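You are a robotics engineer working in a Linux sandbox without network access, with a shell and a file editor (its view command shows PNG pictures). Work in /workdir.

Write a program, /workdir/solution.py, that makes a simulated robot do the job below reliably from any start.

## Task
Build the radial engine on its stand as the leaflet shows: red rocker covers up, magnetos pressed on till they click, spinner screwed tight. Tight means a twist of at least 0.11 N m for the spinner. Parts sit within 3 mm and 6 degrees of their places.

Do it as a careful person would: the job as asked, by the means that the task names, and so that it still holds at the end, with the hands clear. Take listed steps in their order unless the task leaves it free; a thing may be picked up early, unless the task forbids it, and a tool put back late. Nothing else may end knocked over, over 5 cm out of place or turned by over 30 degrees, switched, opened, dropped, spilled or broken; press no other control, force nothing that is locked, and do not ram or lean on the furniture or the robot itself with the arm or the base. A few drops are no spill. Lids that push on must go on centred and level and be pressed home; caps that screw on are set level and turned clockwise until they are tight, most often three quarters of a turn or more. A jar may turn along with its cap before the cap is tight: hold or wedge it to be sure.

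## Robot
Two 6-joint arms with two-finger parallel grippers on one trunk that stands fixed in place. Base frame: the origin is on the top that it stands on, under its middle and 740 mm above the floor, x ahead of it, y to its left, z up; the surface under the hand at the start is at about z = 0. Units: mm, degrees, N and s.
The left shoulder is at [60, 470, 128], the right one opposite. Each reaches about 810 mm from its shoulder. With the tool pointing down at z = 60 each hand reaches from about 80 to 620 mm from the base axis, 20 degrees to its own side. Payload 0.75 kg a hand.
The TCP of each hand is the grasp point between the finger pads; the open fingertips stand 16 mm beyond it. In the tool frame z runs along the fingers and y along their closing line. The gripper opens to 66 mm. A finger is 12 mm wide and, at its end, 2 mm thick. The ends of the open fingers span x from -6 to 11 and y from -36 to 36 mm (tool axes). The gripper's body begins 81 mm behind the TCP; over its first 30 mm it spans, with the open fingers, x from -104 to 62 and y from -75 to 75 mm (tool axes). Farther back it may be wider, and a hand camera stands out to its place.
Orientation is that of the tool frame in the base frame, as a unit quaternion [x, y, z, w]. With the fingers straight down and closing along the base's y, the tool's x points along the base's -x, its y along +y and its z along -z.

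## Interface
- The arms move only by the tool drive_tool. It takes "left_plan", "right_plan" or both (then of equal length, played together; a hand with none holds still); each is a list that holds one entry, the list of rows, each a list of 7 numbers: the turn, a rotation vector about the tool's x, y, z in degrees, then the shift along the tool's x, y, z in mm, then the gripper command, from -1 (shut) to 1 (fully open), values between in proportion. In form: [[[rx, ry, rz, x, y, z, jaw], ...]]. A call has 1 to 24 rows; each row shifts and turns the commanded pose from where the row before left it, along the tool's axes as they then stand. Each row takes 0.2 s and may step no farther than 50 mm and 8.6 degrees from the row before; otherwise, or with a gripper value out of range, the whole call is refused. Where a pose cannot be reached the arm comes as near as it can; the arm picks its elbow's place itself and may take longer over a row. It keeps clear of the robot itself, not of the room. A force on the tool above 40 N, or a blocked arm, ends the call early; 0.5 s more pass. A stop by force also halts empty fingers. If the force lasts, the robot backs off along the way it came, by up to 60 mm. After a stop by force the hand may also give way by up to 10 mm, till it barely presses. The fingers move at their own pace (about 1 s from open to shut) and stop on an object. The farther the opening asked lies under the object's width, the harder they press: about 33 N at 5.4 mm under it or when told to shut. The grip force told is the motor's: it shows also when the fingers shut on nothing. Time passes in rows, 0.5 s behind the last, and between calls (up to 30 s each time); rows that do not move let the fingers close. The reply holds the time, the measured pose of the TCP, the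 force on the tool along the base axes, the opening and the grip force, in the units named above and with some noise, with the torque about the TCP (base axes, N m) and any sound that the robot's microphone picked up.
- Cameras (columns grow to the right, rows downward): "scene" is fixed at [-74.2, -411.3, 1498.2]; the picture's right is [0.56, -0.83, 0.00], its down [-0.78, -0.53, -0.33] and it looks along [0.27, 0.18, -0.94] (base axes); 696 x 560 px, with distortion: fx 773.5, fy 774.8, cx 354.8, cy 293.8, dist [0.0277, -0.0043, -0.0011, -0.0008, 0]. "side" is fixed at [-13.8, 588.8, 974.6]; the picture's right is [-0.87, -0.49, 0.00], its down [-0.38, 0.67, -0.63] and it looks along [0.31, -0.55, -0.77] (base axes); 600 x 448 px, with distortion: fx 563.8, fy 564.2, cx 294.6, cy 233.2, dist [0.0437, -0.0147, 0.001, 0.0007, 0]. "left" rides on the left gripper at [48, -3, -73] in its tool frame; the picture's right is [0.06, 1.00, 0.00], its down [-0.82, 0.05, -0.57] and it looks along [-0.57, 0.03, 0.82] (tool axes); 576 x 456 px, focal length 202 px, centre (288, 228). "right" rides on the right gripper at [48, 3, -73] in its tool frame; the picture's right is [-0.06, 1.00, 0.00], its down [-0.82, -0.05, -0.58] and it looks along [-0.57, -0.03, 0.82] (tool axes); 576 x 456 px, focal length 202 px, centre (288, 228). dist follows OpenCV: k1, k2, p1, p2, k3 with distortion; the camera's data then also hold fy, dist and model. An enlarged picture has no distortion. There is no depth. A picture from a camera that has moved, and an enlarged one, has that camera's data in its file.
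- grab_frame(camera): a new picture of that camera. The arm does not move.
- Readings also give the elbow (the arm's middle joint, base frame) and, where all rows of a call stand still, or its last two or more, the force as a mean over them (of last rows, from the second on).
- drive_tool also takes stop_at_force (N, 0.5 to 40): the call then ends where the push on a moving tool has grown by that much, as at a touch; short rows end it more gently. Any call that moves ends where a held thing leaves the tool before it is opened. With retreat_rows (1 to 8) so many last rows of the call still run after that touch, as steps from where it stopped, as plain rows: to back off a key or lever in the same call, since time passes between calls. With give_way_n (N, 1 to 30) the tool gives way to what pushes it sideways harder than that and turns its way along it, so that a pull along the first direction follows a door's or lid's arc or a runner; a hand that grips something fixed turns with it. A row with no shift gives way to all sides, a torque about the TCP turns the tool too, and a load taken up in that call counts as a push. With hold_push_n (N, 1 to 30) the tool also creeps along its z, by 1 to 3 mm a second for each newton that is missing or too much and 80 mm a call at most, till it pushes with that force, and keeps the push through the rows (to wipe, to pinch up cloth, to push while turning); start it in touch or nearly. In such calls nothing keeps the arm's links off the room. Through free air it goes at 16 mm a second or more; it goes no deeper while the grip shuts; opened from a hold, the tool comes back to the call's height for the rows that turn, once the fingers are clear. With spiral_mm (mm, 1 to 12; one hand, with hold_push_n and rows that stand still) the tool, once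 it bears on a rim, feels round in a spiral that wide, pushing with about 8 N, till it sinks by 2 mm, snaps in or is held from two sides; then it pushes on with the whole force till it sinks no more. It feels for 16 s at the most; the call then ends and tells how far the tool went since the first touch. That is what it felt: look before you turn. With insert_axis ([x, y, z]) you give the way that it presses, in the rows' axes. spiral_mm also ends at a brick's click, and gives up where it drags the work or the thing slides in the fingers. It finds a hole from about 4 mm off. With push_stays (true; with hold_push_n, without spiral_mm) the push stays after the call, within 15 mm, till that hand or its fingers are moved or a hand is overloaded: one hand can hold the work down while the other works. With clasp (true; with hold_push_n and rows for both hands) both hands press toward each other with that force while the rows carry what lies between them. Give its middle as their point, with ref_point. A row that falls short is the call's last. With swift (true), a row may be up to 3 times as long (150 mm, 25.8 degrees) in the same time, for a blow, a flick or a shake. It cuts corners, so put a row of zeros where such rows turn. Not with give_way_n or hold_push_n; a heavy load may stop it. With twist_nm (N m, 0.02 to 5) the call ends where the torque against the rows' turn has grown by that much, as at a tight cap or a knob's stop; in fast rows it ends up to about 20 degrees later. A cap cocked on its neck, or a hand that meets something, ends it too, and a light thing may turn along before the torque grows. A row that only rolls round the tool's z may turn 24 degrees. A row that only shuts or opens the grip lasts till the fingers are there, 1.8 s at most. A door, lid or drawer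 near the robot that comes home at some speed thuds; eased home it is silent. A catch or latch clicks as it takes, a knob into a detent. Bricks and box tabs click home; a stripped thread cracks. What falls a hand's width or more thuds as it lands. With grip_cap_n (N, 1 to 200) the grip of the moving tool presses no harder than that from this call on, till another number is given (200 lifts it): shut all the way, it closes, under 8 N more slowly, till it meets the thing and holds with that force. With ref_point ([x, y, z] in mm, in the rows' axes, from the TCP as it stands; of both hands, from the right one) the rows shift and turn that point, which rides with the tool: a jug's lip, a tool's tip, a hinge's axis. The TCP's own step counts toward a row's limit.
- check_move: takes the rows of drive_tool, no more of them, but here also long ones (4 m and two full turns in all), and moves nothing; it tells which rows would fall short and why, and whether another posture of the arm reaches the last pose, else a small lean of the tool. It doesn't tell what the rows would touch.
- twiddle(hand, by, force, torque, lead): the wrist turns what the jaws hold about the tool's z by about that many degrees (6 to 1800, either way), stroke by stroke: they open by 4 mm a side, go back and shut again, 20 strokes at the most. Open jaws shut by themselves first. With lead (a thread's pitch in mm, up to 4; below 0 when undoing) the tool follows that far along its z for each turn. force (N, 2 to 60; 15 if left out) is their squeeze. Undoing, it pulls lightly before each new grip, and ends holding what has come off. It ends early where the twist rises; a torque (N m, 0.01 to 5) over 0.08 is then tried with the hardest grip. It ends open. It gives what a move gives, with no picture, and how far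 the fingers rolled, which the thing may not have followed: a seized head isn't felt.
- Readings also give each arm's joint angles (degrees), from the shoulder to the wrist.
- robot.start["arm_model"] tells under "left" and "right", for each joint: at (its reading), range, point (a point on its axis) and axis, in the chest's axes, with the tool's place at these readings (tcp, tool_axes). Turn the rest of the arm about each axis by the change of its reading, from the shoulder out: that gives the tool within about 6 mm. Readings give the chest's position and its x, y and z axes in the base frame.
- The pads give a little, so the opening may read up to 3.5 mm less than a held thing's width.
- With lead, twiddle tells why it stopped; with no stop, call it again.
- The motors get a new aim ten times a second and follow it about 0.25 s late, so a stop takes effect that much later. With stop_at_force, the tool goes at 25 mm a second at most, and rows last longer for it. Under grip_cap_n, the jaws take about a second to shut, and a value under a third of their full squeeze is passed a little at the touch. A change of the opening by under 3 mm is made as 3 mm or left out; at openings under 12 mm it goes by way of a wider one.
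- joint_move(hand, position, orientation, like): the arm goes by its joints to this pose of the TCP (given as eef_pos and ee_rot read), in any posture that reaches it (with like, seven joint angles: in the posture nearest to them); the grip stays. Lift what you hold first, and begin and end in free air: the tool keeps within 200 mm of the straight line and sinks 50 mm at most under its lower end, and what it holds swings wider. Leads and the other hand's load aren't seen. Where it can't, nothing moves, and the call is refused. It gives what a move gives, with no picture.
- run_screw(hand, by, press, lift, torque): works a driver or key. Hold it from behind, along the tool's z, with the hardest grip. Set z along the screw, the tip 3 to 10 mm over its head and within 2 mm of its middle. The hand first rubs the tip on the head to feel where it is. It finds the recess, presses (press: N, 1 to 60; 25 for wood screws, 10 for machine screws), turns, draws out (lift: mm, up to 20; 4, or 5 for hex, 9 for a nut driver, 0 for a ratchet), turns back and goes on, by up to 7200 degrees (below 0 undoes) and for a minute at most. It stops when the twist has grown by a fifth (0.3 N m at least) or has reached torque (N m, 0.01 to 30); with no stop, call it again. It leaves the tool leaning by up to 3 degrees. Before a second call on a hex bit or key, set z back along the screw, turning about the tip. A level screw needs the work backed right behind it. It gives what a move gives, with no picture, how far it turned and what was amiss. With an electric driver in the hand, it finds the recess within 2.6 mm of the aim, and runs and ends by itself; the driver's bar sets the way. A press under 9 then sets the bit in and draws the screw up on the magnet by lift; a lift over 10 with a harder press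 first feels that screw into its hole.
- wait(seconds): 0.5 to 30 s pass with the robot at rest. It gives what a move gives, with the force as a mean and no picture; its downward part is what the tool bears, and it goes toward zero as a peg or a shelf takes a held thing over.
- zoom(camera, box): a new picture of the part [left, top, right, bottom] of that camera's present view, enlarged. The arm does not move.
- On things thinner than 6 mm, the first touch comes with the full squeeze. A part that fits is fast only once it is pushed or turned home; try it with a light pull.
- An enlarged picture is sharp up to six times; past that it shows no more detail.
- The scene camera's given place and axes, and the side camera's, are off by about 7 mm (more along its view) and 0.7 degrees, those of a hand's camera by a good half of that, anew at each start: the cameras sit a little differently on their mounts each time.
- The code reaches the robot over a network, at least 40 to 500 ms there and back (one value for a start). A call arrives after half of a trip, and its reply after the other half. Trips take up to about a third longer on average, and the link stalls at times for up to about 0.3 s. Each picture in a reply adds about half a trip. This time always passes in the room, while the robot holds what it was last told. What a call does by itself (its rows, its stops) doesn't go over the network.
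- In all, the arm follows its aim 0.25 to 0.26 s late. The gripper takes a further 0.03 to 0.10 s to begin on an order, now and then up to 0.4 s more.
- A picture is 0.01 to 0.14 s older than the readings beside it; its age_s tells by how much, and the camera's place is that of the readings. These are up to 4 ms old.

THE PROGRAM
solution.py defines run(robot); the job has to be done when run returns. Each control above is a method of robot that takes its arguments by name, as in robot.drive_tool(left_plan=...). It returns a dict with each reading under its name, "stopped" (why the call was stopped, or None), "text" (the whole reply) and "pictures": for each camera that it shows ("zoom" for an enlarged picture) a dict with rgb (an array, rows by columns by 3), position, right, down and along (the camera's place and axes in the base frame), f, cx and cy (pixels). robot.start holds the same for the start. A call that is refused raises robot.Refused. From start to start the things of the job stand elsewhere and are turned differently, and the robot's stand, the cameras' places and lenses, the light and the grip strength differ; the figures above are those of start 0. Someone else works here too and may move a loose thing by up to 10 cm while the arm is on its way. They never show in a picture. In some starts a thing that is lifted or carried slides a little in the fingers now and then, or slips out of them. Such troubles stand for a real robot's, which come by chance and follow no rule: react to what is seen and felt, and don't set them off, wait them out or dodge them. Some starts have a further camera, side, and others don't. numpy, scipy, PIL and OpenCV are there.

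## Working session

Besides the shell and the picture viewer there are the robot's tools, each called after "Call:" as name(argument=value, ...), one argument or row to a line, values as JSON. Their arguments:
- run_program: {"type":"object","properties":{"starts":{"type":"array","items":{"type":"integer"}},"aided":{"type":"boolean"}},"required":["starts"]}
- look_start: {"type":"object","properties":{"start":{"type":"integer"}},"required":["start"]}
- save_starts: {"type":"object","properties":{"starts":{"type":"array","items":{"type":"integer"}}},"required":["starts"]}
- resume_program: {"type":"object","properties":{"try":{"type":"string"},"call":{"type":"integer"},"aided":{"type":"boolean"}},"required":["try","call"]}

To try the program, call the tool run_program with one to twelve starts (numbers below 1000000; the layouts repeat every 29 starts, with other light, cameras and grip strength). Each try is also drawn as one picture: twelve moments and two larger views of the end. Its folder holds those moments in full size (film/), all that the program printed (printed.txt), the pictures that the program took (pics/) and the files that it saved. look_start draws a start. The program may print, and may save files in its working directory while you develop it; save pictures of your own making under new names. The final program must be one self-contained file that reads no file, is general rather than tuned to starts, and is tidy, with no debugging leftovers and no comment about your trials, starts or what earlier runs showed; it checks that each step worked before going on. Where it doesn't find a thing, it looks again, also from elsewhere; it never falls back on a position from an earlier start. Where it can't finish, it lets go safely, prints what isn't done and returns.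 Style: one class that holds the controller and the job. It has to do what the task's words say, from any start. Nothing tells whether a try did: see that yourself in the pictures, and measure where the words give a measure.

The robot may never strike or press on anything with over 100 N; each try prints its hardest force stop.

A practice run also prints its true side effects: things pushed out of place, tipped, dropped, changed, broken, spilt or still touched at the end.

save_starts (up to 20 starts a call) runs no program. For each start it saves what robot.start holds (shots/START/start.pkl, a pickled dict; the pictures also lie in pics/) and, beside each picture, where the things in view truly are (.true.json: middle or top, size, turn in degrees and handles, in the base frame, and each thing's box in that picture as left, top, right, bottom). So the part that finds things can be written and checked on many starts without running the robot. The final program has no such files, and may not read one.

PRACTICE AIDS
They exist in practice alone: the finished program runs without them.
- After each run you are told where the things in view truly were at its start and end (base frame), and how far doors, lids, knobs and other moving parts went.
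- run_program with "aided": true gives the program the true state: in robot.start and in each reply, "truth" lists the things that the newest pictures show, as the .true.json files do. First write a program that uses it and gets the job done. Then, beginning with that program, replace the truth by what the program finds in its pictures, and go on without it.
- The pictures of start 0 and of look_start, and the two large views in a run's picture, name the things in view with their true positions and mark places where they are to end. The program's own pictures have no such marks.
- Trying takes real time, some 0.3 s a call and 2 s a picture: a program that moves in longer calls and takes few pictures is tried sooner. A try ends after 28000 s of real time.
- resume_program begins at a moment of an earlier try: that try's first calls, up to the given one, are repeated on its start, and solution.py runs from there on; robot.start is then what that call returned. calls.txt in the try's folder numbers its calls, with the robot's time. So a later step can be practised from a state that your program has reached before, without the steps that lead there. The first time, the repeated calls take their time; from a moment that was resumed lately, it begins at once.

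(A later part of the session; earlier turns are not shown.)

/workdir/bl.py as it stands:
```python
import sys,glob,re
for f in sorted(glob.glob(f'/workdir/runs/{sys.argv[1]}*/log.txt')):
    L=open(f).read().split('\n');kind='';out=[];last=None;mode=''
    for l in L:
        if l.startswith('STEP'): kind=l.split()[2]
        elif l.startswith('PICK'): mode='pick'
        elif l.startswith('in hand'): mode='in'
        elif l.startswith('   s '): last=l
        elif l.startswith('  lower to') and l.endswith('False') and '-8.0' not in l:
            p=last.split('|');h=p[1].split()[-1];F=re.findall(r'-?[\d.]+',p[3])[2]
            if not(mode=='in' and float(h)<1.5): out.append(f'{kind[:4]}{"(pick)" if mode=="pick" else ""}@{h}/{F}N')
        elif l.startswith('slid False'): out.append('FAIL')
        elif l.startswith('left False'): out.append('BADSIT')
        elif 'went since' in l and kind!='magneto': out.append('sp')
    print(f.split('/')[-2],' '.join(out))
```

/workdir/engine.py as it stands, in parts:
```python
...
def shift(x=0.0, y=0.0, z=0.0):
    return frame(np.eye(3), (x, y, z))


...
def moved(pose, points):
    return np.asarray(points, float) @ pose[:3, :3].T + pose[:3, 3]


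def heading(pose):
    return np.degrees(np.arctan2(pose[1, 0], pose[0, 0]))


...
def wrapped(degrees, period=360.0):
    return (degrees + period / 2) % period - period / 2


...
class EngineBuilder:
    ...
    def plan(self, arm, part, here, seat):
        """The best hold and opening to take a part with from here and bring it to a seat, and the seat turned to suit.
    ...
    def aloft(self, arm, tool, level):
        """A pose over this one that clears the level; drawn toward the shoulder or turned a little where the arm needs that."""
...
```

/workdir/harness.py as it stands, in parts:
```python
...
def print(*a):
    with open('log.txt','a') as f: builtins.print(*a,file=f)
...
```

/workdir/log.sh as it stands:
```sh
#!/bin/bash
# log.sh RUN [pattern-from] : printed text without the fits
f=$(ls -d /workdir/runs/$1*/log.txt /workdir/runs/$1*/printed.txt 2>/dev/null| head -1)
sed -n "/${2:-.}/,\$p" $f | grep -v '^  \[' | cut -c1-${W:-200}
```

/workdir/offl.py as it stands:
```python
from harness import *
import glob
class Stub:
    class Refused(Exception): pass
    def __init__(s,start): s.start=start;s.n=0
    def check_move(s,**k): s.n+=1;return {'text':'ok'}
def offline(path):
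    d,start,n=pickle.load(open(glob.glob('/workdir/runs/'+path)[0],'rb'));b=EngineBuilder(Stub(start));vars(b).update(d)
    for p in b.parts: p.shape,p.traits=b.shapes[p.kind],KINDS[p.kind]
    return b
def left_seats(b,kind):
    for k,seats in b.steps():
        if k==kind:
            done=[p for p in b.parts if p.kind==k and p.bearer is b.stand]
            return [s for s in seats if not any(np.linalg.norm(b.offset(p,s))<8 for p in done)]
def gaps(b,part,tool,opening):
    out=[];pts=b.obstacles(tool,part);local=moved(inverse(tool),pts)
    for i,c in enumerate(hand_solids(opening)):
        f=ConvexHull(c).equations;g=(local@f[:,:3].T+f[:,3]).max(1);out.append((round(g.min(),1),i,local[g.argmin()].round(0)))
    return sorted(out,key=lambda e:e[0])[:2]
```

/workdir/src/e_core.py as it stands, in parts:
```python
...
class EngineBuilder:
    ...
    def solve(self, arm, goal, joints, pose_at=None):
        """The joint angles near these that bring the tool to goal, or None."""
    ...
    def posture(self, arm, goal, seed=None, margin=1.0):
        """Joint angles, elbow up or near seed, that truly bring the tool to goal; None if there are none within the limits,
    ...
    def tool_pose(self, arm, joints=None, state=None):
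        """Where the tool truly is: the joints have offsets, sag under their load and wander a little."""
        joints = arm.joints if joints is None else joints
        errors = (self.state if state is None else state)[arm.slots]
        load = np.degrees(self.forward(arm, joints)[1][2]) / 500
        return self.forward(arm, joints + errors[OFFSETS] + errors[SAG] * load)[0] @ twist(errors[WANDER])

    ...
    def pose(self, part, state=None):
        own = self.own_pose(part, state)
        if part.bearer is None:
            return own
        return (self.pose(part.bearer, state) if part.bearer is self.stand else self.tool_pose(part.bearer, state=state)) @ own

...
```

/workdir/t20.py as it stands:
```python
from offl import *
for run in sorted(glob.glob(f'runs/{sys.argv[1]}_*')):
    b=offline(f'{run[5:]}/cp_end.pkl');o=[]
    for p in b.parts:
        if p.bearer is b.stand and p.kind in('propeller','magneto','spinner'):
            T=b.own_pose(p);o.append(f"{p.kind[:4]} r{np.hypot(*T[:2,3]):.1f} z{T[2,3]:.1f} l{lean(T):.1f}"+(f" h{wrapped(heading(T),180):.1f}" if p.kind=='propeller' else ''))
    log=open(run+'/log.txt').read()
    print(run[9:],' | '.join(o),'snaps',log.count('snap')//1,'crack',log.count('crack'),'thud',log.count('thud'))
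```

Call:
run_program(
  starts=[47,49,50,52,54,55,57,58,59,60],
)

```text
start 47: the program ran to its end; ended at 1212 s after 1029 calls; force stops 0; side effects: none; picture: runs/035_start47/film.png
truly, at the start (base frame, mm): engine stand middle [349.0, -180.0, 75.0], turned -64.0 degrees; exhaust ring middle [295.0, -379.0, 15.0], turned -97.0 degrees; cam drum middle [295.0, -379.0, 20.0], turned -97.0 degrees; engine cylinder middle [229.0, -20.0, 24.0], turned -91.0 degrees; engine cylinder middle [230.0, 74.0, 24.0], turned -91.0 degrees; engine cylinder middle [295.0, -20.0, 24.0], turned -91.0 degrees; engine cylinder middle [296.0, 74.0, 24.0], turned -91.0 degrees; engine cylinder middle [361.0, -21.0, 24.0], turned -91.0 degrees; engine cylinder middle [362.0, 73.0, 24.0], turned -91.0 degrees; engine cylinder middle [427.0, -22.0, 24.0], turned -91.0 degrees; front crankcase middle [447.0, -374.0, 23.0], turned -97.0 degrees; planet gear middle [326.0, -512.0, 14.0], turned -97.0 degrees; planet gear middle [374.0, -517.0, 14.0], turned -97.0 degrees; planet gear middle [422.0, -522.0, 14.0], turned -97.0 degrees; sun gear middle [470.0, -528.0, 19.0], turned -97.0 degrees; nose case middle [440.0, 73.0, 24.0], turned -91.0 degrees
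truly, at the end (base frame, mm): engine stand middle [401.0, -193.0, 75.0], turned -66.0 degrees; exhaust ring middle [401.0, -193.0, 41.0], turned -10.0 degrees; cam drum middle [401.0, -194.0, 58.0], turned 142.0 degrees; engine cylinder middle [416.0, -136.0, 64.0], turned 75.0 degrees; engine cylinder middle [365.0, -146.0, 64.0], turned 127.0 degrees; engine cylinder middle [455.0, -170.0, 64.0], turned 24.0 degrees; engine cylinder middle [412.0, -251.0, 64.0], turned -79.0 degrees; engine cylinder middle [453.0, -221.0, 64.0], turned -28.0 degrees; engine cylinder middle [342.0, -191.0, 64.0], turned 178.0 degrees; engine cylinder middle [363.0, -238.0, 64.0], turned -130.0 degrees; front crankcase middle [399.0, -195.0, 85.0], turned -67.0 degrees; planet gear middle [417.0, -187.0, 94.0], turned -72.0 degrees; planet gear middle [386.0, -183.0, 94.0], turned 64.0 degrees; planet gear middle [399.0, -211.0, 94.0], turned 146.0 degrees; sun gear middle [401.0, -193.0, 99.0], turned -149.0 degrees; nose case middle [401.0, -194.0, 104.0], turned -23.0 degrees
The engine is built.
t 1212.1 real 1493

start 49: the program ran to its end; ended at 1378 s after 1113 calls; force stops 0; side effects: none; picture: runs/035_start49/film.png
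truly, at the start (base frame, mm): engine stand middle [378.0, -170.0, 75.0], turned -96.0 degrees; exhaust ring middle [256.0, -407.0, 15.0], turned -79.0 degrees; cam drum middle [256.0, -407.0, 20.0], turned -79.0 degrees; engine cylinder middle [197.0, -2.0, 24.0], turned -94.0 degrees; engine cylinder middle [204.0, 92.0, 24.0], turned -94.0 degrees; engine cylinder middle [263.0, -7.0, 24.0], turned -94.0 degrees; engine cylinder middle [270.0, 87.0, 24.0], turned -94.0 degrees; engine cylinder middle [328.0, -12.0, 24.0], turned -94.0 degrees; engine cylinder middle [335.0, 82.0, 24.0], turned -94.0 degrees; engine cylinder middle [394.0, -16.0, 24.0], turned -94.0 degrees; front crankcase middle [399.0, -358.0, 23.0], turned -79.0 degrees; planet gear middle [325.0, -524.0, 14.0], turned -79.0 degrees; planet gear middle [372.0, -515.0, 14.0], turned -79.0 degrees; planet gear middle [419.0, -506.0, 14.0], turned -79.0 degrees; sun gear middle [466.0, -497.0, 19.0], turned -79.0 degrees; nose case middle [413.0, 78.0, 24.0], turned -94.0 degrees
truly, at the end (base frame, mm): engine stand middle [378.0, -170.0, 75.0], turned -96.0 degrees; exhaust ring middle [378.0, -170.0, 41.0], turned -38.0 degrees; cam drum middle [378.0, -170.0, 58.0], turned -143.0 degrees; engine cylinder middle [420.0, -128.0, 64.0], turned 45.0 degrees; engine cylinder middle [410.0, -220.0, 64.0], turned -57.0 degrees; engine cylinder middle [372.0, -111.0, 64.0], turned 96.0 degrees; engine cylinder middle [328.0, -138.0, 64.0], turned 148.0 degrees; engine cylinder middle [437.0, -176.0, 64.0], turned -6.0 degrees; engine cylinder middle [359.0, -226.0, 64.0], turned -109.0 degrees; engine cylinder middle [323.0, -190.0, 64.0], turned -161.0 degrees; front crankcase middle [376.0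, -170.0, 85.0], turned -97.0 degrees; planet gear middle [396.0, -172.0, 94.0], turned 101.0 degrees; planet gear middle [371.0, -154.0, 94.0], turned 22.0 degrees; planet gear middle [368.0, -184.0, 94.0], turned -18.0 degrees; sun gear middle [378.0, -170.0, 99.0], turned -85.0 degrees; nose case middle [378.0, -169.0, 104.0], turned 48.0 degrees
The engine is built.
t 1377.5 real 1646

start 50: the program ran to its end; ended at 1610 s after 1193 calls; force stops 0; side effects: none; picture: runs/035_start50/film.png
truly, at the start (base frame, mm): engine stand middle [378.0, -223.0, 75.0], turned -99.0 degrees; exhaust ring middle [270.0, -436.0, 15.0], turned -86.0 degrees; cam drum middle [270.0, -436.0, 20.0], turned -86.0 degrees; engine cylinder middle [167.0, -44.0, 24.0], turned -91.0 degrees; engine cylinder middle [168.0, 50.0, 24.0], turned -91.0 degrees; engine cylinder middle [233.0, -45.0, 24.0], turned -91.0 degrees; engine cylinder middle [234.0, 49.0, 24.0], turned -91.0 degrees; engine cylinder middle [299.0, -46.0, 24.0], turned -91.0 degrees; engine cylinder middle [300.0, 48.0, 24.0], turned -91.0 degrees; engine cylinder middle [365.0, -47.0, 24.0], turned -91.0 degrees; front crankcase middle [417.0, -403.0, 23.0], turned -86.0 degrees; planet gear middle [325.0, -560.0, 14.0], turned -86.0 degrees; planet gear middle [373.0, -557.0, 14.0], turned -86.0 degrees; planet gear middle [421.0, -553.0, 14.0], turned -86.0 degrees; sun gear middle [469.0, -549.0, 19.0], turned -86.0 degrees; nose case middle [378.0, 49.0, 24.0], turned -91.0 degrees
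truly, at the end (base frame, mm): engine stand middle [379.0, -222.0, 75.0], turned -100.0 degrees; exhaust ring middle [379.0, -222.0, 41.0], turned 176.0 degrees; cam drum middle [379.0, -222.0, 58.0], turned -173.0 degrees; engine cylinder middle [423.0, -183.0, 64.0], turned 42.0 degrees; engine cylinder middle [408.0, -274.0, 64.0], turned -60.0 degrees; engine cylinder middle [376.0, -163.0, 64.0], turned 93.0 degrees; engine cylinder middle [331.0, -188.0, 64.0], turned 144.0 degrees; engine cylinder middle [437.0, -232.0, 64.0], turned -10.0 degrees; engine cylinder middle [356.0, -277.0, 64.0], turned -112.0 degrees; engine cylinder middle [322.0, -238.0, 64.0], turned -164.0 degrees; front crankcase middle [377.0, -222.0, 85.0], turned -100.0 degrees; planet gear middle [397.0, -226.0, 94.0], turned -167.0 degrees; planet gear middle [373.0, -206.0, 94.0], turned 123.0 degrees; planet gear middle [368.0, -236.0, 94.0], turned -131.0 degrees; sun gear middle [379.0, -222.0, 99.0], turned 71.0 degrees; nose case middle [379.0, -223.0, 104.0], turned 68.0 degrees
The engine is built.
t 1609.4 real 1913

start 52: the program ran to its end; ended at 1435 s after 1222 calls; force stops 0; side effects: none; picture: runs/035_start52/film.png
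truly, at the start (base frame, mm): engine stand middle [373.0, -188.0, 75.0], turned -71.0 degrees; exhaust ring middle [270.0, -420.0, 15.0], turned -89.0 degrees; cam drum middle [270.0, -420.0, 20.0], turned -89.0 degrees; engine cylinder middle [208.0, 21.0, 24.0], turned -90.0 degrees; engine cylinder middle [208.0, 115.0, 24.0], turned -90.0 degrees; engine cylinder middle [274.0, 21.0, 24.0], turned -90.0 degrees; engine cylinder middle [274.0, 115.0, 24.0], turned -90.0 degrees; engine cylinder middle [340.0, 21.0, 24.0], turned -90.0 degrees; engine cylinder middle [340.0, 115.0, 24.0], turned -90.0 degrees; engine cylinder middle [406.0, 21.0, 24.0], turned -90.0 degrees; front crankcase middle [419.0, -394.0, 23.0], turned -89.0 degrees; planet gear middle [319.0, -547.0, 14.0], turned -89.0 degrees; planet gear middle [367.0, -546.0, 14.0], turned -89.0 degrees; planet gear middle [415.0, -544.0, 14.0], turned -89.0 degrees; sun gear middle [463.0, -543.0, 19.0], turned -89.0 degrees; nose case middle [418.0, 116.0, 24.0], turned -90.0 degrees
truly, at the end (base frame, mm): engine stand middle [373.0, -188.0, 75.0], turned -71.0 degrees; exhaust ring middle [373.0, -188.0, 41.0], turned -38.0 degrees; cam drum middle [374.0, -188.0, 58.0], turned -112.0 degrees; engine cylinder middle [394.0, -132.0, 64.0], turned 70.0 degrees; engine cylinder middle [343.0, -137.0, 64.0], turned 121.0 degrees; engine cylinder middle [430.0, -169.0, 64.0], turned 19.0 degrees; engine cylinder middle [380.0, -247.0, 64.0], turned -83.0 degrees; engine cylinder middle [423.0, -220.0, 64.0], turned -32.0 degrees; engine cylinder middle [315.0, -181.0, 64.0], turned 173.0 degrees; engine cylinder middle [331.0, -229.0, 64.0], turned -135.0 degrees; front crankcase middle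 [371.0, -189.0, 85.0], turned -71.0 degrees; planet gear middle [390.0, -182.0, 94.0], turned -154.0 degrees; planet gear middle [360.0, -177.0, 94.0], turned 146.0 degrees; planet gear middle [370.0, -205.0, 94.0], turned -102.0 degrees; sun gear middle [374.0, -188.0, 99.0], turned 41.0 degrees; nose case middle [374.0, -188.0, 104.0], turned 64.0 degrees
Trying again: the cylinder is not where it was.
The engine is built.
t 1435.1 real 1608

start 54: the program ran to its end; ended at 1244 s after 1241 calls; force stops 0; side effects: none; picture: runs/035_start54/film.png
truly, at the start (base frame, mm): engine stand middle [336.0, -176.0, 75.0], turned -87.0 degrees; exhaust ring middle [247.0, -415.0, 15.0], turned -88.0 degrees; cam drum middle [247.0, -415.0, 20.0], turned -88.0 degrees; engine cylinder middle [183.0, -20.0, 24.0], turned -76.0 degrees; engine cylinder middle [160.0, 71.0, 24.0], turned -76.0 degrees; engine cylinder middle [247.0, -4.0, 24.0], turned -76.0 degrees; engine cylinder middle [224.0, 87.0, 24.0], turned -76.0 degrees; engine cylinder middle [311.0, 12.0, 24.0], turned -76.0 degrees; engine cylinder middle [288.0, 104.0, 24.0], turned -76.0 degrees; engine cylinder middle [375.0, 29.0, 24.0], turned -76.0 degrees; front crankcase middle [396.0, -387.0, 23.0], turned -88.0 degrees; planet gear middle [297.0, -541.0, 14.0], turned -88.0 degrees; planet gear middle [345.0, -539.0, 14.0], turned -88.0 degrees; planet gear middle [393.0, -538.0, 14.0], turned -88.0 degrees; sun gear middle [441.0, -536.0, 19.0], turned -88.0 degrees; nose case middle [363.0, 124.0, 24.0], turned -76.0 degrees
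truly, at the end (base frame, mm): engine stand middle [337.0, -175.0, 75.0], turned -87.0 degrees; exhaust ring middle [337.0, -175.0, 41.0], turned -172.0 degrees; cam drum middle [337.0, -175.0, 58.0], turned -24.0 degrees; engine cylinder middle [371.0, -127.0, 64.0], turned 54.0 degrees; engine cylinder middle [320.0, -118.0, 64.0], turned 106.0 degrees; engine cylinder middle [396.0, -172.0, 64.0], turned 4.0 degrees; engine cylinder middle [376.0, -219.0, 64.0], turned -48.0 degrees; engine cylinder middle [327.0, -234.0, 64.0], turned -100.0 degrees; engine cylinder middle [282.0, -152.0, 64.0], turned 157.0 degrees; engine cylinder middle [285.0, -204.0, 64.0], turned -151.0 degrees; front crankcase middle [335.0, -176.0, 85.0], turned -87.0 degrees; planet gear middle [354.0, -175.0, 94.0], turned -177.0 degrees; planet gear middle [327.0, -161.0, 94.0], turned 131.0 degrees; planet gear middle [329.0, -191.0, 94.0], turned -109.0 degrees; sun gear middle [337.0, -176.0, 99.0], turned -155.0 degrees; nose case middle [337.0, -175.0, 104.0], turned 80.0 degrees
The engine is built.
t 1243.6 real 1639

start 55: the program ran to its end; ended at 1239 s after 1056 calls; force stops 0; side effects: none; picture: runs/035_start55/film.png
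truly, at the start (base frame, mm): engine stand middle [405.0, -191.0, 75.0], turned -71.0 degrees; exhaust ring middle [277.0, -413.0, 15.0], turned -95.0 degrees; cam drum middle [277.0, -413.0, 20.0], turned -95.0 degrees; engine cylinder middle [247.0, -5.0, 24.0], turned -88.0 degrees; engine cylinder middle [244.0, 89.0, 24.0], turned -88.0 degrees; engine cylinder middle [313.0, -3.0, 24.0], turned -88.0 degrees; engine cylinder middle [310.0, 91.0, 24.0], turned -88.0 degrees; engine cylinder middle [379.0, -1.0, 24.0], turned -88.0 degrees; engine cylinder middle [376.0, 92.0, 24.0], turned -88.0 degrees; engine cylinder middle [445.0, 1.0, 24.0], turned -88.0 degrees; front crankcase middle [428.0, -404.0, 23.0], turned -95.0 degrees; planet gear middle [312.0, -544.0, 14.0], turned -95.0 degrees; planet gear middle [359.0, -549.0, 14.0], turned -95.0 degrees; planet gear middle [407.0, -553.0, 14.0], turned -95.0 degrees; sun gear middle [455.0, -557.0, 19.0], turned -95.0 degrees; nose case middle [454.0, 96.0, 24.0], turned -88.0 degrees
truly, at the end (base frame, mm): engine stand middle [405.0, -191.0, 75.0], turned -71.0 degrees; exhaust ring middle [405.0, -191.0, 41.0], turned -148.0 degrees; cam drum middle [405.0, -191.0, 58.0], turned -153.0 degrees; engine cylinder middle [363.0, -233.0, 64.0], turned -135.0 degrees; engine cylinder middle [461.0, -172.0, 64.0], turned 19.0 degrees; engine cylinder middle [346.0, -184.0, 64.0], turned 174.0 degrees; engine cylinder middle [374.0, -141.0, 64.0], turned 122.0 degrees; engine cylinder middle [425.0, -135.0, 64.0], turned 70.0 degrees; engine cylinder middle [412.0, -250.0, 64.0], turned -83.0 degrees; engine cylinder middle [456.0, -222.0, 64.0], turned -32.0 degrees; front crankcase middle [403.0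, -191.0, 85.0], turned -71.0 degrees; sun gear middle [405.0, -190.0, 99.0], turned -141.0 degrees; nose case middle [405.0, -190.0, 104.0], turned 176.0 degrees; propeller middle [405.0, -191.0, 128.0], turned -72.0 degrees; magneto middle [392.0, -228.0, 98.0], turned -22.0 degrees; magneto middle [372.0, -170.0, 98.0], turned 56.0 degrees
Trying again: the cylinder is not where it was.
The engine is built.
t 1238.5 real 1477

start 57: the program ran to its end; ended at 1334 s after 1093 calls; force stops 0; side effects: none; picture: runs/035_start57/film.png
truly, at the start (base frame, mm): engine stand middle [344.0, -173.0, 75.0], turned -79.0 degrees; exhaust ring middle [245.0, -371.0, 15.0], turned -87.0 degrees; cam drum middle [245.0, -371.0, 20.0], turned -87.0 degrees; engine cylinder middle [188.0, -23.0, 24.0], turned -72.0 degrees; engine cylinder middle [160.0, 66.0, 24.0], turned -72.0 degrees; engine cylinder middle [251.0, -3.0, 24.0], turned -72.0 degrees; engine cylinder middle [222.0, 86.0, 24.0], turned -72.0 degrees; engine cylinder middle [314.0, 17.0, 24.0], turned -72.0 degrees; engine cylinder middle [285.0, 106.0, 24.0], turned -72.0 degrees; engine cylinder middle [377.0, 37.0, 24.0], turned -72.0 degrees; front crankcase middle [393.0, -342.0, 23.0], turned -87.0 degrees; planet gear middle [297.0, -497.0, 14.0], turned -87.0 degrees; planet gear middle [345.0, -494.0, 14.0], turned -87.0 degrees; planet gear middle [392.0, -492.0, 14.0], turned -87.0 degrees; sun gear middle [440.0, -490.0, 19.0], turned -87.0 degrees; nose case middle [359.0, 132.0, 24.0], turned -72.0 degrees
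truly, at the end (base frame, mm): engine stand middle [344.0, -173.0, 75.0], turned -79.0 degrees; exhaust ring middle [344.0, -173.0, 41.0], turned 16.0 degrees; cam drum middle [344.0, -173.0, 58.0], turned -165.0 degrees; engine cylinder middle [371.0, -120.0, 64.0], turned 63.0 degrees; engine cylinder middle [320.0, -119.0, 64.0], turned 114.0 degrees; engine cylinder middle [402.0, -161.0, 64.0], turned 12.0 degrees; engine cylinder middle [287.0, -158.0, 64.0], turned 165.0 degrees; engine cylinder middle [390.0, -211.0, 64.0], turned -40.0 degrees; engine cylinder middle [343.0, -232.0, 64.0], turned -91.0 degrees; engine cylinder middle [297.0, -208.0, 64.0], turned -143.0 degrees; front crankcase middle [342.0, -173.0, 85.0], turned -79.0 degrees; planet gear middle [362.0, -170.0, 94.0], turned -88.0 degrees; planet gear middle [332.0, -160.0, 94.0], turned 75.0 degrees; planet gear middle [339.0, -190.0, 94.0], turned 161.0 degrees; sun gear middle [344.0, -173.0, 99.0], turned -131.0 degrees; nose case middle [344.0, -173.0, 104.0], turned 91.0 degrees
Trying again: a pose is out of reach.
Trying again: the cylinder does not go on in this hold.
The engine is built.
t 1333.5 real 1576

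start 58: the program ran to its end; ended at 1243 s after 1012 calls; force stops 0; side effects: none; picture: runs/035_start58/film.png
truly, at the start (base frame, mm): engine stand middle [332.0, -189.0, 75.0], turned -109.0 degrees; exhaust ring middle [290.0, -427.0, 15.0], turned -91.0 degrees; cam drum middle [290.0, -427.0, 20.0], turned -91.0 degrees; engine cylinder middle [198.0, -39.0, 24.0], turned -79.0 degrees; engine cylinder middle [180.0, 53.0, 24.0], turned -79.0 degrees; engine cylinder middle [263.0, -27.0, 24.0], turned -79.0 degrees; engine cylinder middle [245.0, 66.0, 24.0], turned -79.0 degrees; engine cylinder middle [328.0, -14.0, 24.0], turned -79.0 degrees; engine cylinder middle [310.0, 78.0, 24.0], turned -79.0 degrees; engine cylinder middle [393.0, -2.0, 24.0], turned -79.0 degrees; front crankcase middle [441.0, -409.0, 23.0], turned -91.0 degrees; planet gear middle [333.0, -556.0, 14.0], turned -91.0 degrees; planet gear middle [381.0, -557.0, 14.0], turned -91.0 degrees; planet gear middle [429.0, -558.0, 14.0], turned -91.0 degrees; sun gear middle [477.0, -560.0, 19.0], turned -91.0 degrees; nose case middle [386.0, 94.0, 24.0], turned -79.0 degrees
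truly, at the end (base frame, mm): engine stand middle [332.0, -189.0, 75.0], turned -109.0 degrees; exhaust ring middle [332.0, -189.0, 41.0], turned -80.0 degrees; cam drum middle [332.0, -190.0, 58.0], turned -170.0 degrees; engine cylinder middle [382.0, -157.0, 64.0], turned 33.0 degrees; engine cylinder middle [338.0, -130.0, 64.0], turned 84.0 degrees; engine cylinder middle [352.0, -245.0, 64.0], turned -71.0 degrees; engine cylinder middle [389.0, -208.0, 64.0], turned -19.0 degrees; engine cylinder middle [273.0, -197.0, 64.0], turned -173.0 degrees; engine cylinder middle [290.0, -147.0, 64.0], turned 135.0 degrees; engine cylinder middle [301.0, -240.0, 64.0], turned -122.0 degrees; front crankcase middle [330.0, -188.0, 85.0], turned -109.0 degrees; planet gear middle [349.0, -195.0, 94.0], turned 167.0 degrees; planet gear middle [329.0, -171.0, 94.0], turned 112.0 degrees; planet gear middle [319.0, -200.0, 94.0], turned 25.0 degrees; sun gear middle [332.0, -189.0, 99.0], turned 167.0 degrees; nose case middle [332.0, -189.0, 104.0], turned 38.0 degrees
The engine is built.
t 1243.1 real 1530

start 59: the program ran to its end; ended at 1475 s after 1577 calls; force stops 0; side effects: none; picture: runs/035_start59/film.png
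truly, at the start (base frame, mm): engine stand middle [403.0, -259.0, 75.0], turned -99.0 degrees; exhaust ring middle [261.0, -442.0, 15.0], turned -92.0 degrees; cam drum middle [261.0, -442.0, 20.0], turned -92.0 degrees; engine cylinder middle [204.0, -66.0, 24.0], turned -89.0 degrees; engine cylinder middle [203.0, 28.0, 24.0], turned -89.0 degrees; engine cylinder middle [270.0, -65.0, 24.0], turned -89.0 degrees; engine cylinder middle [269.0, 29.0, 24.0], turned -89.0 degrees; engine cylinder middle [336.0, -64.0, 24.0], turned -89.0 degrees; engine cylinder middle [335.0, 30.0, 24.0], turned -89.0 degrees; engine cylinder middle [402.0, -63.0, 24.0], turned -89.0 degrees; front crankcase middle [411.0, -426.0, 23.0], turned -92.0 degrees; planet gear middle [302.0, -571.0, 14.0], turned -92.0 degrees; planet gear middle [350.0, -573.0, 14.0], turned -92.0 degrees; planet gear middle [398.0, -575.0, 14.0], turned -92.0 degrees; sun gear middle [445.0, -577.0, 19.0], turned -92.0 degrees; nose case middle [413.0, 32.0, 24.0], turned -89.0 degrees
truly, at the end (base frame, mm): engine stand middle [403.0, -259.0, 75.0], turned -99.0 degrees; exhaust ring middle [403.0, -259.0, 41.0], turned -10.0 degrees; cam drum middle [403.0, -259.0, 58.0], turned -85.0 degrees; engine cylinder middle [399.0, -200.0, 64.0], turned 94.0 degrees; engine cylinder middle [355.0, -225.0, 64.0], turned 145.0 degrees; engine cylinder middle [462.0, -268.0, 64.0], turned -9.0 degrees; engine cylinder middle [381.0, -314.0, 64.0], turned -111.0 degrees; engine cylinder middle [433.0, -310.0, 64.0], turned -60.0 degrees; engine cylinder middle [347.0, -276.0, 64.0], turned -163.0 degrees; engine cylinder middle [446.0, -218.0, 64.0], turned 44.0 degrees; front crankcase middle [401.0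, -259.0, 85.0], turned -99.0 degrees; planet gear middle [421.0, -262.0, 94.0], turned -9.0 degrees; planet gear middle [397.0, -243.0, 94.0], turned -54.0 degrees; planet gear middle [392.0, -273.0, 94.0], turned 44.0 degrees; sun gear middle [403.0, -259.0, 99.0], turned -100.0 degrees; nose case middle [403.0, -259.0, 104.0], turned 68.0 degrees
The engine is built.
t 1475.3 real 1728

start 60: the program ran to its end; ended at 108 s after 82 calls; force stops 0; side effects: none; picture: runs/035_start60/film.png
truly, at the start (base frame, mm): engine stand middle [324.0, -226.0, 75.0], turned -96.0 degrees; exhaust ring middle [275.0, -430.0, 15.0], turned -83.0 degrees; cam drum middle [275.0, -430.0, 20.0], turned -83.0 degrees; engine cylinder middle [218.0, -6.0, 24.0], turned -102.0 degrees; engine cylinder middle [238.0, 86.0, 24.0], turned -102.0 degrees; engine cylinder middle [282.0, -20.0, 24.0], turned -102.0 degrees; engine cylinder middle [302.0, 72.0, 24.0], turned -102.0 degrees; engine cylinder middle [346.0, -34.0, 24.0], turned -102.0 degrees; engine cylinder middle [367.0, 57.0, 24.0], turned -102.0 degrees; engine cylinder middle [411.0, -49.0, 24.0], turned -102.0 degrees; front crankcase middle [422.0, -391.0, 23.0], turned -83.0 degrees; planet gear middle [336.0, -552.0, 14.0], turned -83.0 degrees; planet gear middle [383.0, -546.0, 14.0], turned -83.0 degrees; planet gear middle [431.0, -541.0, 14.0], turned -83.0 degrees; sun gear middle [479.0, -535.0, 19.0], turned -83.0 degrees; nose case middle [443.0, 42.0, 24.0], turned -102.0 degrees
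truly, at the end (base frame, mm): engine stand middle [324.0, -226.0, 75.0], turned -96.0 degrees; exhaust ring middle [275.0, -430.0, 15.0], turned -83.0 degrees; cam drum middle [275.0, -430.0, 20.0], turned -83.0 degrees; engine cylinder middle [218.0, -6.0, 24.0], turned -102.0 degrees; engine cylinder middle [238.0, 86.0, 24.0], turned -102.0 degrees; engine cylinder middle [282.0, -20.0, 24.0], turned -102.0 degrees; engine cylinder middle [302.0, 72.0, 24.0], turned -102.0 degrees; engine cylinder middle [346.0, -34.0, 24.0], turned -102.0 degrees; engine cylinder middle [367.0, 57.0, 24.0], turned -102.0 degrees; engine cylinder middle [411.0, -49.0, 24.0], turned -102.0 degrees; front crankcase middle [422.0, -391.0, 23.0], turned -83.0 degrees; planet gear middle [336.0, -552.0, 14.0], turned -83.0 degrees; planet gear middle [383.0, -546.0, 14.0], turned -83.0 degrees; planet gear middle [431.0, -541.0, 14.0], turned -83.0 degrees; sun gear middle [479.0, -535.0, 19.0], turned -83.0 degrees; nose case middle [443.0, 42.0, 24.0], turned -102.0 degrees
Trying again: a way is out of reach.
Trying again: a way is out of reach.
Trying again: a way is out of reach.
Trying again: a way is out of reach.
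Trying again: a way is out of reach.
Trying again: a way is out of reach.
Giving up: a way is out of reach. Not done: ring, drum, cylinder, cover, magneto, planet, sun, nose, propeller, spinner.
t 108.2 real 126
```

```bash
cd /workdir; python bl.py 035; ./log.sh 035_start60 | grep -v '^   s' | tail -32; tail -5 runs/035_start60/calls.txt | cut -c1-400
```

```text
035_start47 drum@89.2/16.3N sp FAIL cyli@13.2/11.8N cyli@14.2/11.8N cove@65.2/13.5N sp sun@47.4/9.9N sp nose@24.9/13.0N sp prop@15.6/13.8N sp
035_start49 drum@89.7/12.9N sp cyli@13.5/14.0N sun@47.3/7.1N sp nose@24.5/10.6N sp
035_start50 drum@89.9/14.9N sp cyli@13.6/9.2N cyli@13.7/11.0N cove@1.6/17.8N sp sun@47.0/9.8N sp nose@24.0/13.0N sp FAIL prop@15.5/13.9N sp
035_start52 cyli@13.5/12.4N nose@24.3/9.8N sp nose@12.2/10.0N sp
035_start54 drum@90.1/16.0N sp cyli@14.9/7.6N cove@65.8/13.9N sp nose@24.9/10.7N sp FAIL nose@25.3/9.5N sp nose@1.6/11.9N sp
035_start55 drum@89.6/8.0N sp cyli@4.3/18.2N nose@24.7/11.0N sp prop(pick)@1.2/9.3N prop@16.1/12.2N sp
035_start57 drum@89.5/12.8N sp cove@65.1/10.5N sp nose@24.8/10.3N sp
035_start58 cyli@14.4/7.7N cyli@13.6/14.3N cove@65.4/11.8N sp magn@10.7/9.7N nose@38.8/12.7N sp nose@24.8/15.4N sp
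035_start59 drum@90.0/15.0N sp FAIL cyli@14.4/8.1N cyli@14.5/8.8N cyli@13.1/7.8N cyli@13.8/12.1N cove@64.9/12.8N sp plan@11.2/9.4N sp sun@47.3/8.1N sp nose@24.6/9.9N sp prop@15.7/15.7N sp
035_start60 
FOUND cover [ 416. -386.] -80 -> [ 415.  -386.6    7.9] -82 overlap 0.00
FOUND spinner [ 404. -478.] 0 -> [ 403.7 -478.4    7.9] 0 overlap 0.00
FOUND sun [ 472. -530.] 0 -> [ 471.6 -530.1    8. ] 1 overlap 0.00
FOUND magneto [ 280. -540.] 0 -> [ 279.1 -553.7    8. ] 0 overlap 0.00
FOUND magneto [ 230. -564.] 0 -> [ 229.6 -559.7    8. ] 0 overlap 0.00
FOUND planet [ 378. -536.] 0 -> [ 376.2 -541.3    8. ] -6 overlap 0.00
FOUND planet [ 326. -544.] 0 -> [ 328.8 -546.9    8. ] -6 overlap 0.00
FOUND planet [ 424. -528.] 0 -> [ 423.7 -535.1    8. ] -6 overlap 0.00
== checkpoint start call 67 t 93.9 real 106
STEP 0 ring
PICK right ring [ 266. -428.    8.] tool z [ 0.17 -0.17 -0.97] yaw 45 cost 2.3 opening 28
!! Trying again: a way is out of reach.
STEP 0 ring
PICK right ring [ 266. -428.    8.] tool z [ 0.17 -0.17 -0.97] yaw 45 cost 2.3 opening 28
!! Trying again: a way is out of reach.
STEP 0 ring
PICK right ring [ 266. -428.    8.] tool z [ 0.17 -0.17 -0.97] yaw 45 cost 2.3 opening 28
!! Trying again: a way is out of reach.
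STEP 0 ring
PICK right ring [ 266. -428.    8.] tool z [ 0.17 -0.17 -0.97] yaw 45 cost 2.3 opening 28
!! Trying again: a way is out of reach.
STEP 0 ring
PICK right ring [ 266. -428.    8.] tool z [ 0.17 -0.17 -0.97] yaw 45 cost 2.3 opening 28
!! Trying again: a way is out of reach.
STEP 0 ring
PICK right ring [ 266. -428.    8.] tool z [ 0.17 -0.17 -0.97] yaw 45 cost 2.3 opening 28
!! Trying again: a way is out of reach.
STEP 0 ring
PICK right ring [ 266. -428.    8.] tool z [ 0.17 -0.17 -0.97] yaw 45 cost 2.3 opening 28
!! Giving up: a way is out of reach. Not done: ring, drum, cylinder, cover, magneto, planet, sun, nose, propeller, spinner.
== checkpoint end call 82 t 108.2 real 126
!! t 108.2 real 126
78 103.4 s check_move
79 104.0 s check_move
80 104.9 s check_move
81 105.6 s check_move
82 108.2 s drive_tool
```

```bash
cd /workdir; grep -n "stand.*score\|STEP\|STOPPED\|^PICK" runs/035_start47/log.txt | head -60 | cut -c1-170; python t20.py 035 2>&1 | tail -40
```

```text
3:  [2] t=7.9 stand  score 0.35 tw [-0.82 -3.17 -1.76 -1.92 -3.54  6.27] sd [35.2 36.7 12.1  2.8  2.1 11.2] 0.5s
4:  [3] t=7.9 stand  score 0.36 tw [-0.82 -3.17 -1.76 -1.92 -3.54  6.27] sd [35.7 37.2 12.1  2.8  2.1 12.7] 0.5s
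5:  [4] t=11.5 stand  score 0.35 tw [-0.83  0.44  0.2   0.19 -0.02 -0.  ] sd [1.3 1.  0.8 0.3 0.2 0.2] 0.4s
6:  [5] t=11.5 stand  score 0.35 tw [-0.82  0.45  0.21  0.21 -0.03 -0.01] sd [6.1 6.1 0.9 0.4 0.4 6. ] 0.4s
7:  [6] t=15.1 stand  score -0.02 tw [-0.63 -0.17 -0.03 -0.02  0.01  0.03] sd [1.1 1.1 0.6 0.3 0.3 0.2] 0.3s
8:  [7] t=15.1 stand  score 0.02 tw [12.65  6.36  0.2   0.24 -0.62  4.31] sd [6.1 6.1 0.6 0.4 0.4 6. ] 0.4s
9:  [8] t=19.0 stand  score 0.36 tw [ 3.14 -1.61 -0.08 -0.05 -0.08  6.21] sd [30.5 30.2  1.1  0.3  0.2 11.1] 0.5s
10:  [9] t=19.0 stand  score 0.36 tw [ 3.15 -1.62 -0.07 -0.07 -0.08  6.21] sd [31.  30.8  1.1  0.4  0.4 12.6] 0.5s
11:  [10] t=22.6 stand  score 0.36 tw [ 0.59 -1.12 -0.03 -0.16 -0.06  0.04] sd [1.  1.7 0.7 0.2 0.2 0.2] 0.3s
12:  [11] t=22.6 stand  score 0.36 tw [ 0.6  -1.13 -0.03 -0.18 -0.05  0.05] sd [6.1 6.2 0.8 0.4 0.3 6. ] 0.3s
13:  [12] t=26.1 stand  score 0.37 tw [-0.35  0.52 -0.1   0.01  0.08  0.04] sd [1.  1.  0.5 0.3 0.2 0.2] 0.3s
14:  [13] t=26.1 stand  score 0.37 tw [-0.36  0.51 -0.1  -0.01  0.1   0.07] sd [6.1 6.1 0.6 0.4 0.4 6. ] 0.4s
15:  [14] t=30.7 stand  score 0.35 tw [-0.63  1.29 -0.33  0.24  0.1  -0.02] sd [1.1 0.9 0.5 0.2 0.2 0.2] 0.3s
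16:  [15] t=30.7 stand  score 0.35 tw [-0.63  1.29 -0.35  0.24  0.11 -0.02] sd [6.1 6.1 0.6 0.4 0.4 6. ] 0.4s
76:STEP 0 ring
77:PICK right ring [ 302. -373.    8.] tool z [ 0.07 -0.23 -0.97] yaw 15 cost 2.4 opening 28
92:  [62] t=111.8 stand  score 0.34 tw [-1.17  0.86  0.28  0.04 -0.14  0.04] sd [0.8 0.8 0.5 0.2 0.2 0.3] 0.2s
93:  [63] t=111.8 stand  score 0.34 tw [-1.16  0.87  0.27  0.03 -0.16  0.03] sd [6.  6.  0.6 0.3 0.3 6. ] 0.2s
110:  [66] t=126.9 stand  score 0.29 tw [ 0.17 -0.81 -1.08 -0.25 -0.17  0.08] sd [0.6 0.6 0.4 0.1 0.1 0.3] 0.3s
111:  [67] t=126.9 stand  score 0.29 tw [ 0.26 -0.95 -1.12 -0.38 -0.24  0.08] sd [6.  6.  0.5 0.3 0.3 6. ] 0.3s
116:STEP 1 drum
117:PICK right drum [ 302. -373.    8.] tool z [ 0. -0. -1.] yaw 0 cost 2.4 opening 36
132:  [78] t=148.7 stand  score 0.35 tw [ 1.18  1.83  0.92  0.21 -0.15 -0.04] sd [0.9 0.9 0.5 0.2 0.2 0.3] 0.3s
133:  [79] t=148.7 stand  score 0.35 tw [ 1.2   1.89  1.03  0.25 -0.18 -0.02] sd [6.1 6.1 0.5 0.3 0.3 6. ] 0.3s
166:  [82] t=187.1 stand  score 0.34 tw [-0.2   0.07 -0.18 -0.   -0.08  0.01] sd [0.6 0.6 0.4 0.1 0.1 0.3] 0.2s
167:  [83] t=187.1 stand  score 0.33 tw [-0.18  0.06 -0.16 -0.01 -0.11  0.04] sd [6.  6.  0.5 0.3 0.3 6. ] 0.3s
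172:STEP 2 cylinder
173:PICK right cylinder [227. -14.   8.] tool z [-0.01  0.31 -0.95] yaw -88 cost 0.9 opening 41
188:  [94] t=214.6 stand  score 0.33 tw [ 0.54  1.18 -0.27 -0.19  0.28 -0.01] sd [0.7 0.8 0.5 0.2 0.1 0.3] 0.2s
189:  [95] t=214.6 stand  score 0.33 tw [ 0.52  1.17 -0.27 -0.2   0.31 -0.03] sd [6.  6.1 0.6 0.3 0.3 6. ] 0.3s
229:  [104] t=260.0 stand  score 0.33 tw [-0.13  0.41  0.1  -0.13  0.16  0.07] sd [0.7 0.7 0.5 0.1 0.1 0.3] 0.2s
230:  [105] t=260.0 stand  score 0.34 tw [-0.16  0.41  0.12 -0.14  0.19  0.08] sd [6.  6.  0.6 0.3 0.3 6. ] 0.3s
259:  [108] t=285.5 stand  score 0.34 tw [-0.12  0.25 -0.25  0.02  0.08  0.11] sd [0.6 0.6 0.4 0.1 0.1 0.3] 0.3s
260:  [109] t=285.5 stand  score 0.34 tw [-0.14  0.26 -0.25  0.03  0.11  0.11] sd [6.  6.  0.5 0.3 0.3 6. ] 0.3s
265:STEP 3 cylinder
266:PICK right cylinder [292. -12.   8.] tool z [-0.    0.14 -0.99] yaw 92 cost 2.1 opening 41
281:  [120] t=310.7 stand  score 0.28 tw [-0.02 -0.44  0.1  -0.01  0.09  0.03] sd [0.7 0.7 0.4 0.1 0.1 0.3] 0.2s
282:  [121] t=310.7 stand  score 0.28 tw [-0.06 -0.46  0.09 -0.01  0.12  0.01] sd [6.  6.  0.5 0.3 0.3 6. ] 0.2s
305:  [124] t=329.6 stand  score 0.27 tw [ 0.13  0.19 -0.38  0.1  -0.04 -0.02] sd [0.6 0.6 0.4 0.1 0.1 0.3] 0.2s
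306:  [125] t=329.6 stand  score 0.28 tw [ 0.15  0.24 -0.41  0.16 -0.05 -0.01] sd [6.  6.  0.5 0.3 0.3 6. ] 0.2s
311:STEP 4 cylinder
312:PICK right cylinder [358. -11.   8.] tool z [-0.    0.14 -0.99] yaw 92 cost 2.1 opening 41
327:  [136] t=353.2 stand  score 0.29 tw [-0.1  -1.09  0.03  0.14  0.04 -0.15] sd [0.7 0.7 0.4 0.1 0.1 0.3] 0.2s
328:  [137] t=353.2 stand  score 0.29 tw [-0.08 -1.04  0.    0.21 -0.01 -0.21] sd [6.  6.  0.5 0.3 0.3 6. ] 0.2s
353:  [140] t=375.3 stand  score 0.32 tw [ 0.06 -0.21 -0.55  0.04  0.01  0.16] sd [0.6 0.6 0.4 0.1 0.1 0.3] 0.3s
354:  [141] t=375.3 stand  score 0.31 tw [ 0.02 -0.22 -0.58  0.05  0.02  0.19] sd [6.  6.  0.5 0.3 0.3 6. ] 0.3s
359:STEP 5 cylinder
360:PICK right cylinder [224.  81.   8.] tool z [-0.01  0.31 -0.95] yaw -89 cost 1.0 opening 41
375:  [152] t=407.1 stand  score 0.29 tw [-0.79  1.31  1.05 -0.02 -0.08 -0.2 ] sd [0.7 0.7 0.4 0.1 0.1 0.3] 0.2s
376:  [153] t=407.1 stand  score 0.29 tw [-0.81  1.31  1.08 -0.02 -0.07 -0.2 ] sd [6.  6.  0.5 0.3 0.3 6. ] 0.3s
410:  [158] t=431.9 stand  score 0.31 tw [-0.18 -0.17 -0.55 -0.06  0.06  0.01] sd [0.6 0.6 0.4 0.1 0.1 0.3] 0.2s
411:  [159] t=431.9 stand  score 0.31 tw [-0.19 -0.18 -0.57 -0.07  0.07  0.01] sd [6.  6.  0.5 0.3 0.3 6. ] 0.3s
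416:STEP 6 cylinder
417:PICK right cylinder [290.  83.   8.] tool z [-0.01  0.31 -0.95] yaw -88 cost 1.0 opening 41
432:  [170] t=458.2 stand  score 0.27 tw [ 0.37 -1.12  0.1   0.19 -0.06  0.21] sd [0.8 0.7 0.4 0.1 0.1 0.3] 0.3s
433:  [171] t=458.2 stand  score 0.27 tw [ 0.4  -1.1   0.12  0.2  -0.08  0.22] sd [6.  6.  0.5 0.3 0.3 6. ] 0.3s
466:  [176] t=482.4 stand  score 0.28 tw [-0.14 -0.27 -0.39  0.06 -0.04 -0.04] sd [0.6 0.6 0.4 0.1 0.1 0.3] 0.3s
467:  [177] t=482.4 stand  score 0.28 tw [-0.15 -0.26 -0.41  0.07 -0.03 -0.05] sd [6.  6.  0.5 0.3 0.3 6. ] 0.3s
472:STEP 7 cylinder
473:PICK right cylinder [354.  83.   8.] tool z [-0.01  0.31 -0.95] yaw -89 cost 1.0 opening 41
start47 prop r0.5 z120.8 l0.3 h-0.4 | spin r0.5 z138.5 l3.3 | magn r39.0 z80.8 l0.1 | magn r39.0 z81.1 l0.2 snaps 2 crack 0 thud 0
start49 prop r0.4 z120.8 l0.1 h-0.5 | spin r0.7 z138.2 l2.3 | magn r38.8 z80.7 l0.1 | magn r39.1 z81.0 l0.2 snaps 2 crack 0 thud 0
start50 prop r0.2 z120.4 l0.1 h-0.1 | spin r0.2 z137.9 l3.3 | magn r38.9 z80.9 l0.2 | magn r39.2 z80.9 l0.1 snaps 2 crack 0 thud 0
start52 prop r0.3 z120.5 l0.2 h-0.0 | spin r0.6 z138.1 l3.4 | magn r38.9 z80.9 l0.0 | magn r39.1 z81.2 l0.1 snaps 2 crack 0 thud 0
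start54 prop r0.7 z122.2 l0.7 h-0.4 | spin r0.5 z138.1 l2.6 | magn r38.7 z81.0 l0.1 | magn r39.5 z81.0 l1.0 snaps 2 crack 0 thud 0
start55 prop r0.4 z120.8 l0.2 h-0.8 | spin r0.7 z137.4 l2.6 | magn r38.9 z81.2 l0.0 | magn r39.1 z81.0 l0.1 snaps 2 crack 0 thud 0
start57 prop r0.1 z120.9 l0.1 h-0.2 | spin r0.7 z137.9 l2.5 | magn r38.8 z80.8 l0.2 | magn r39.0 z81.0 l0.0 snaps 2 crack 0 thud 0
start58 prop r0.5 z120.7 l0.4 h-0.3 | spin r0.7 z138.0 l2.7 | magn r38.9 z81.7 l0.0 | magn r39.1 z81.1 l0.0 snaps 3 crack 0 thud 0
start59 prop r0.3 z120.7 l0.1 h-0.2 | spin r0.5 z137.5 l3.3 | magn r38.9 z81.1 l0.1 | magn r39.1 z81.3 l0.1 snaps 2 crack 0 thud 0
start60  snaps 0 crack 0 thud 0
```

```bash
cd /workdir; cat > t28.py <<'E'
from offl import *
b=offline('035_start60/cp_start.pkl');arm=b.right;ring=[p for p in b.parts if p.kind=='ring'][0];seat=left_seats(b,'ring')[0]
pl=b.plan(arm,ring,b.pose(ring),seat);tool=shift(z=HOVER)@b.pose(ring)@pl.grip
print(arm.limits.T,tool[:3,3],b.tool_pose(arm)[:3,3],arm.joints)
for z in (0,30,60,90,120):
    g=shift(z=z)@tool;w=moved(g,[0,0,-200])-arm.pivots[1];wa=np.degrees(np.arctan2(w[1],w[0]))
    print(z,b.posture(arm,g,margin=2),b.solve(arm,g,np.array([wa,15,85,0,80,wrapped(wa-heading(g)+180)]),b.tool_pose))
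for T,n in((b.tool_pose(arm),'start'),(tool,'goal')):
    for level in(60,175):
        try: print(n,level,b.aloft(arm,T,level)[:3,3])
        except Stuck as e: print(n,level,e)
E
python t28.py; ./log.sh 035_start57 | grep -v '^   s' | grep -B12 -A8 '!! Trying'; ./log.sh 035_start58 'STEP 10' | grep -v '^   s' | head -30
```

```text
[[-175. -104.    2. -175. -105. -175.]
 [ 175.   70.  178.  175.  126.  175.]] [ 220.15 -376.37   82.93] [ 391.18 -522.69  185.06] [ -8.78  -2.59 101.34  -2.42  81.04   2.57]
0 [ 45.58 -26.48 145.56 -18.11  60.41  10.5 ] [ 45.58 -26.48 145.56 -18.11  60.41  10.5 ]
30 None [ 45.58 -29.76 141.37 -17.2   67.6    8.31]
60 None [ 45.58 -32.   136.75 -16.64  74.23   6.47]
90 None [ 45.58 -33.35 131.72 -16.33  80.41   4.86]
120 None [ 45.58 -33.95 126.32 -16.19  86.23   3.39]
start 60 [ 391.18 -522.69  185.06]
start 175 [ 391.18 -522.69  191.3 ]
goal 60 [ 220.15 -376.37   84.28]
goal 175 a way is out of reach
  lower to 11.0 -> True
  lower to 4.0 -> True
  lower to -0.3 -> True
slid True [-0.52 -0.55  0.48 -0.03  0.2  -0.31] [0.2, -0.7, -1.8] 26.9 461.6
left True [-0.33 -0.2   0.23  0.1   0.21 -0.32] [1.9, 1.5, -7.6] 34.0 466.5
== checkpoint 6 call 408 t 466.5 real 490
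STEP 7 cylinder
PICK right cylinder [287. 106.   8.] tool z [-0.1   0.29 -0.95] yaw -72 cost 1.0 opening 41
  lower to 0.0 -> True
in hand [ 0.09 -0.15 -3.75 -0.55  0.12 -0.34] 26.9 22.6
SLIDE cylinder [ 1.27 -0.01 -3.52 -0.42 -0.12 -0.5 ] 487.1
SLIDE cylinder [-0.56 -0.04  2.78  0.58  6.07  0.55] 494.0
!! Trying again: a pose is out of reach.
INSPECT [-0.05  0.02  1.1  -0.12  5.01 -0.04]
  lower to -8.0 -> False
STEP 7 cylinder
PICK right cylinder [287. 108.   8.] tool z [-0.02  0.31 -0.95] yaw -87 cost 1.0 opening 41
  lower to 0.0 -> True
in hand [-0.63  0.35  0.42  1.35  0.13  0.71] 27.2 22.9
  lower to 18.7 -> True
  lower to 18.8 -> True
  lower to 11.0 -> True
  lower to 4.0 -> True
  lower to -0.3 -> False
slid True [-0.65  0.09  0.34  0.08  0.39  0.05] [2.7, 1.5, 0.6] 26.9 555.6
left True [-0.26  0.09  0.31 -0.1  -0.02  0.1 ] [2.2, 1.7, -7.1] 34.0 560.5
== checkpoint 7 call 479 t 560.5 real 583
STEP 8 cylinder
PICK right cylinder [378.  37.   8.] tool z [-0.08  0.23 -0.97] yaw 108 cost 2.5 opening 41
  lower to 0.0 -> True
in hand [ 0.54 -0.14 -6.08 -0.59 -0.   -0.06] 26.9 23.0
SLIDE cylinder [-1.99  0.04 -5.77  0.56 -0.   -0.2 ] 581.2
!! Trying again: the cylinder does not go on in this hold.
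INSPECT [-0.03 -0.    0.06  0.02  0.   -0.  ]
  lower to -8.0 -> False
STEP 8 cylinder
PICK right cylinder [379.  38.   8.] tool z [-0.08  0.23 -0.97] yaw 108 cost 2.5 opening 41
  lower to 0.0 -> True
in hand [ 1.37  0.12 -0.81  0.2  -0.31  0.39] 26.9 22.6
SLIDE cylinder [-1.47  0.04 -0.49 -0.1  -0.31  0.43] 607.5
  lower to 18.7 -> True
STEP 10 magneto
PICK right magneto [ 241. -553.    8.] tool z [-0.   -0.28 -0.96] yaw 90 cost 3.1 opening 30
  lower to 0.0 -> True
in hand [-0.01  0.31 -1.14  0.13  0.24 -0.08] 15.1 27.1
  lower to 9.0 -> False
   TEXT ['right_mean force: [-0.14, 0.85, 7.31]', 'the right tool went since the first touch: [-0.3, -0.1, -10.2]', 'heard: snap', 'stopped in row 3 (right hand): it sank and bears again, or is held f
   SOUND 541 heard: snap
  lower to 9.0 -> True
  lower to 4.0 -> True
  lower to -0.3 -> False
slid True [ 0.04  0.05  0.46  0.15 -0.27  0.28] [-5.0, -5.1, 18.9] 15.1 643.0
left True [-0.01  0.1   0.59  0.05 -0.01 -0.  ] [2.7, 3.1, 1.8] 22.9 648.1
== checkpoint 10 call 557 t 648.1 real 709
STEP 11 magneto
PICK right magneto [ 291. -554.    8.] tool z [-0.   -0.28 -0.96] yaw 90 cost 3.3 opening 30
  lower to 0.0 -> True
in hand [ 0.17  0.31 -1.5   0.01 -0.09  0.16] 15.1 27.2
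SLIDE magneto [ 0.71  0.14 -1.36 -0.13  0.01  0.13] 665.4
  lower to 9.0 -> True
  lower to 4.0 -> True
   SOUND 584 heard: snap
  lower to -0.3 -> True
slid True [-0.3  -0.07  0.18 -0.35 -0.02  0.11] [-0.6, -1.5, 14.6] 15.1 689.6
left True [ 0.17  0.09  0.06  0.01  0.04 -0.  ] [-0.5, -0.7, -7.4] 22.9 694.5
== checkpoint 11 call 592 t 694.5 real 762
STEP 12 planet
PICK right planet [ 341. -555.    8.] tool z [-0.05 -0.4  -0.91] yaw 83 cost 3.4 opening 29
  lower to 0.0 -> True
in hand [ 0.14 -0.14 -1.03  0.12 -0.15  0.17] 14.8 26.6
  lower to 9.0 -> True
```

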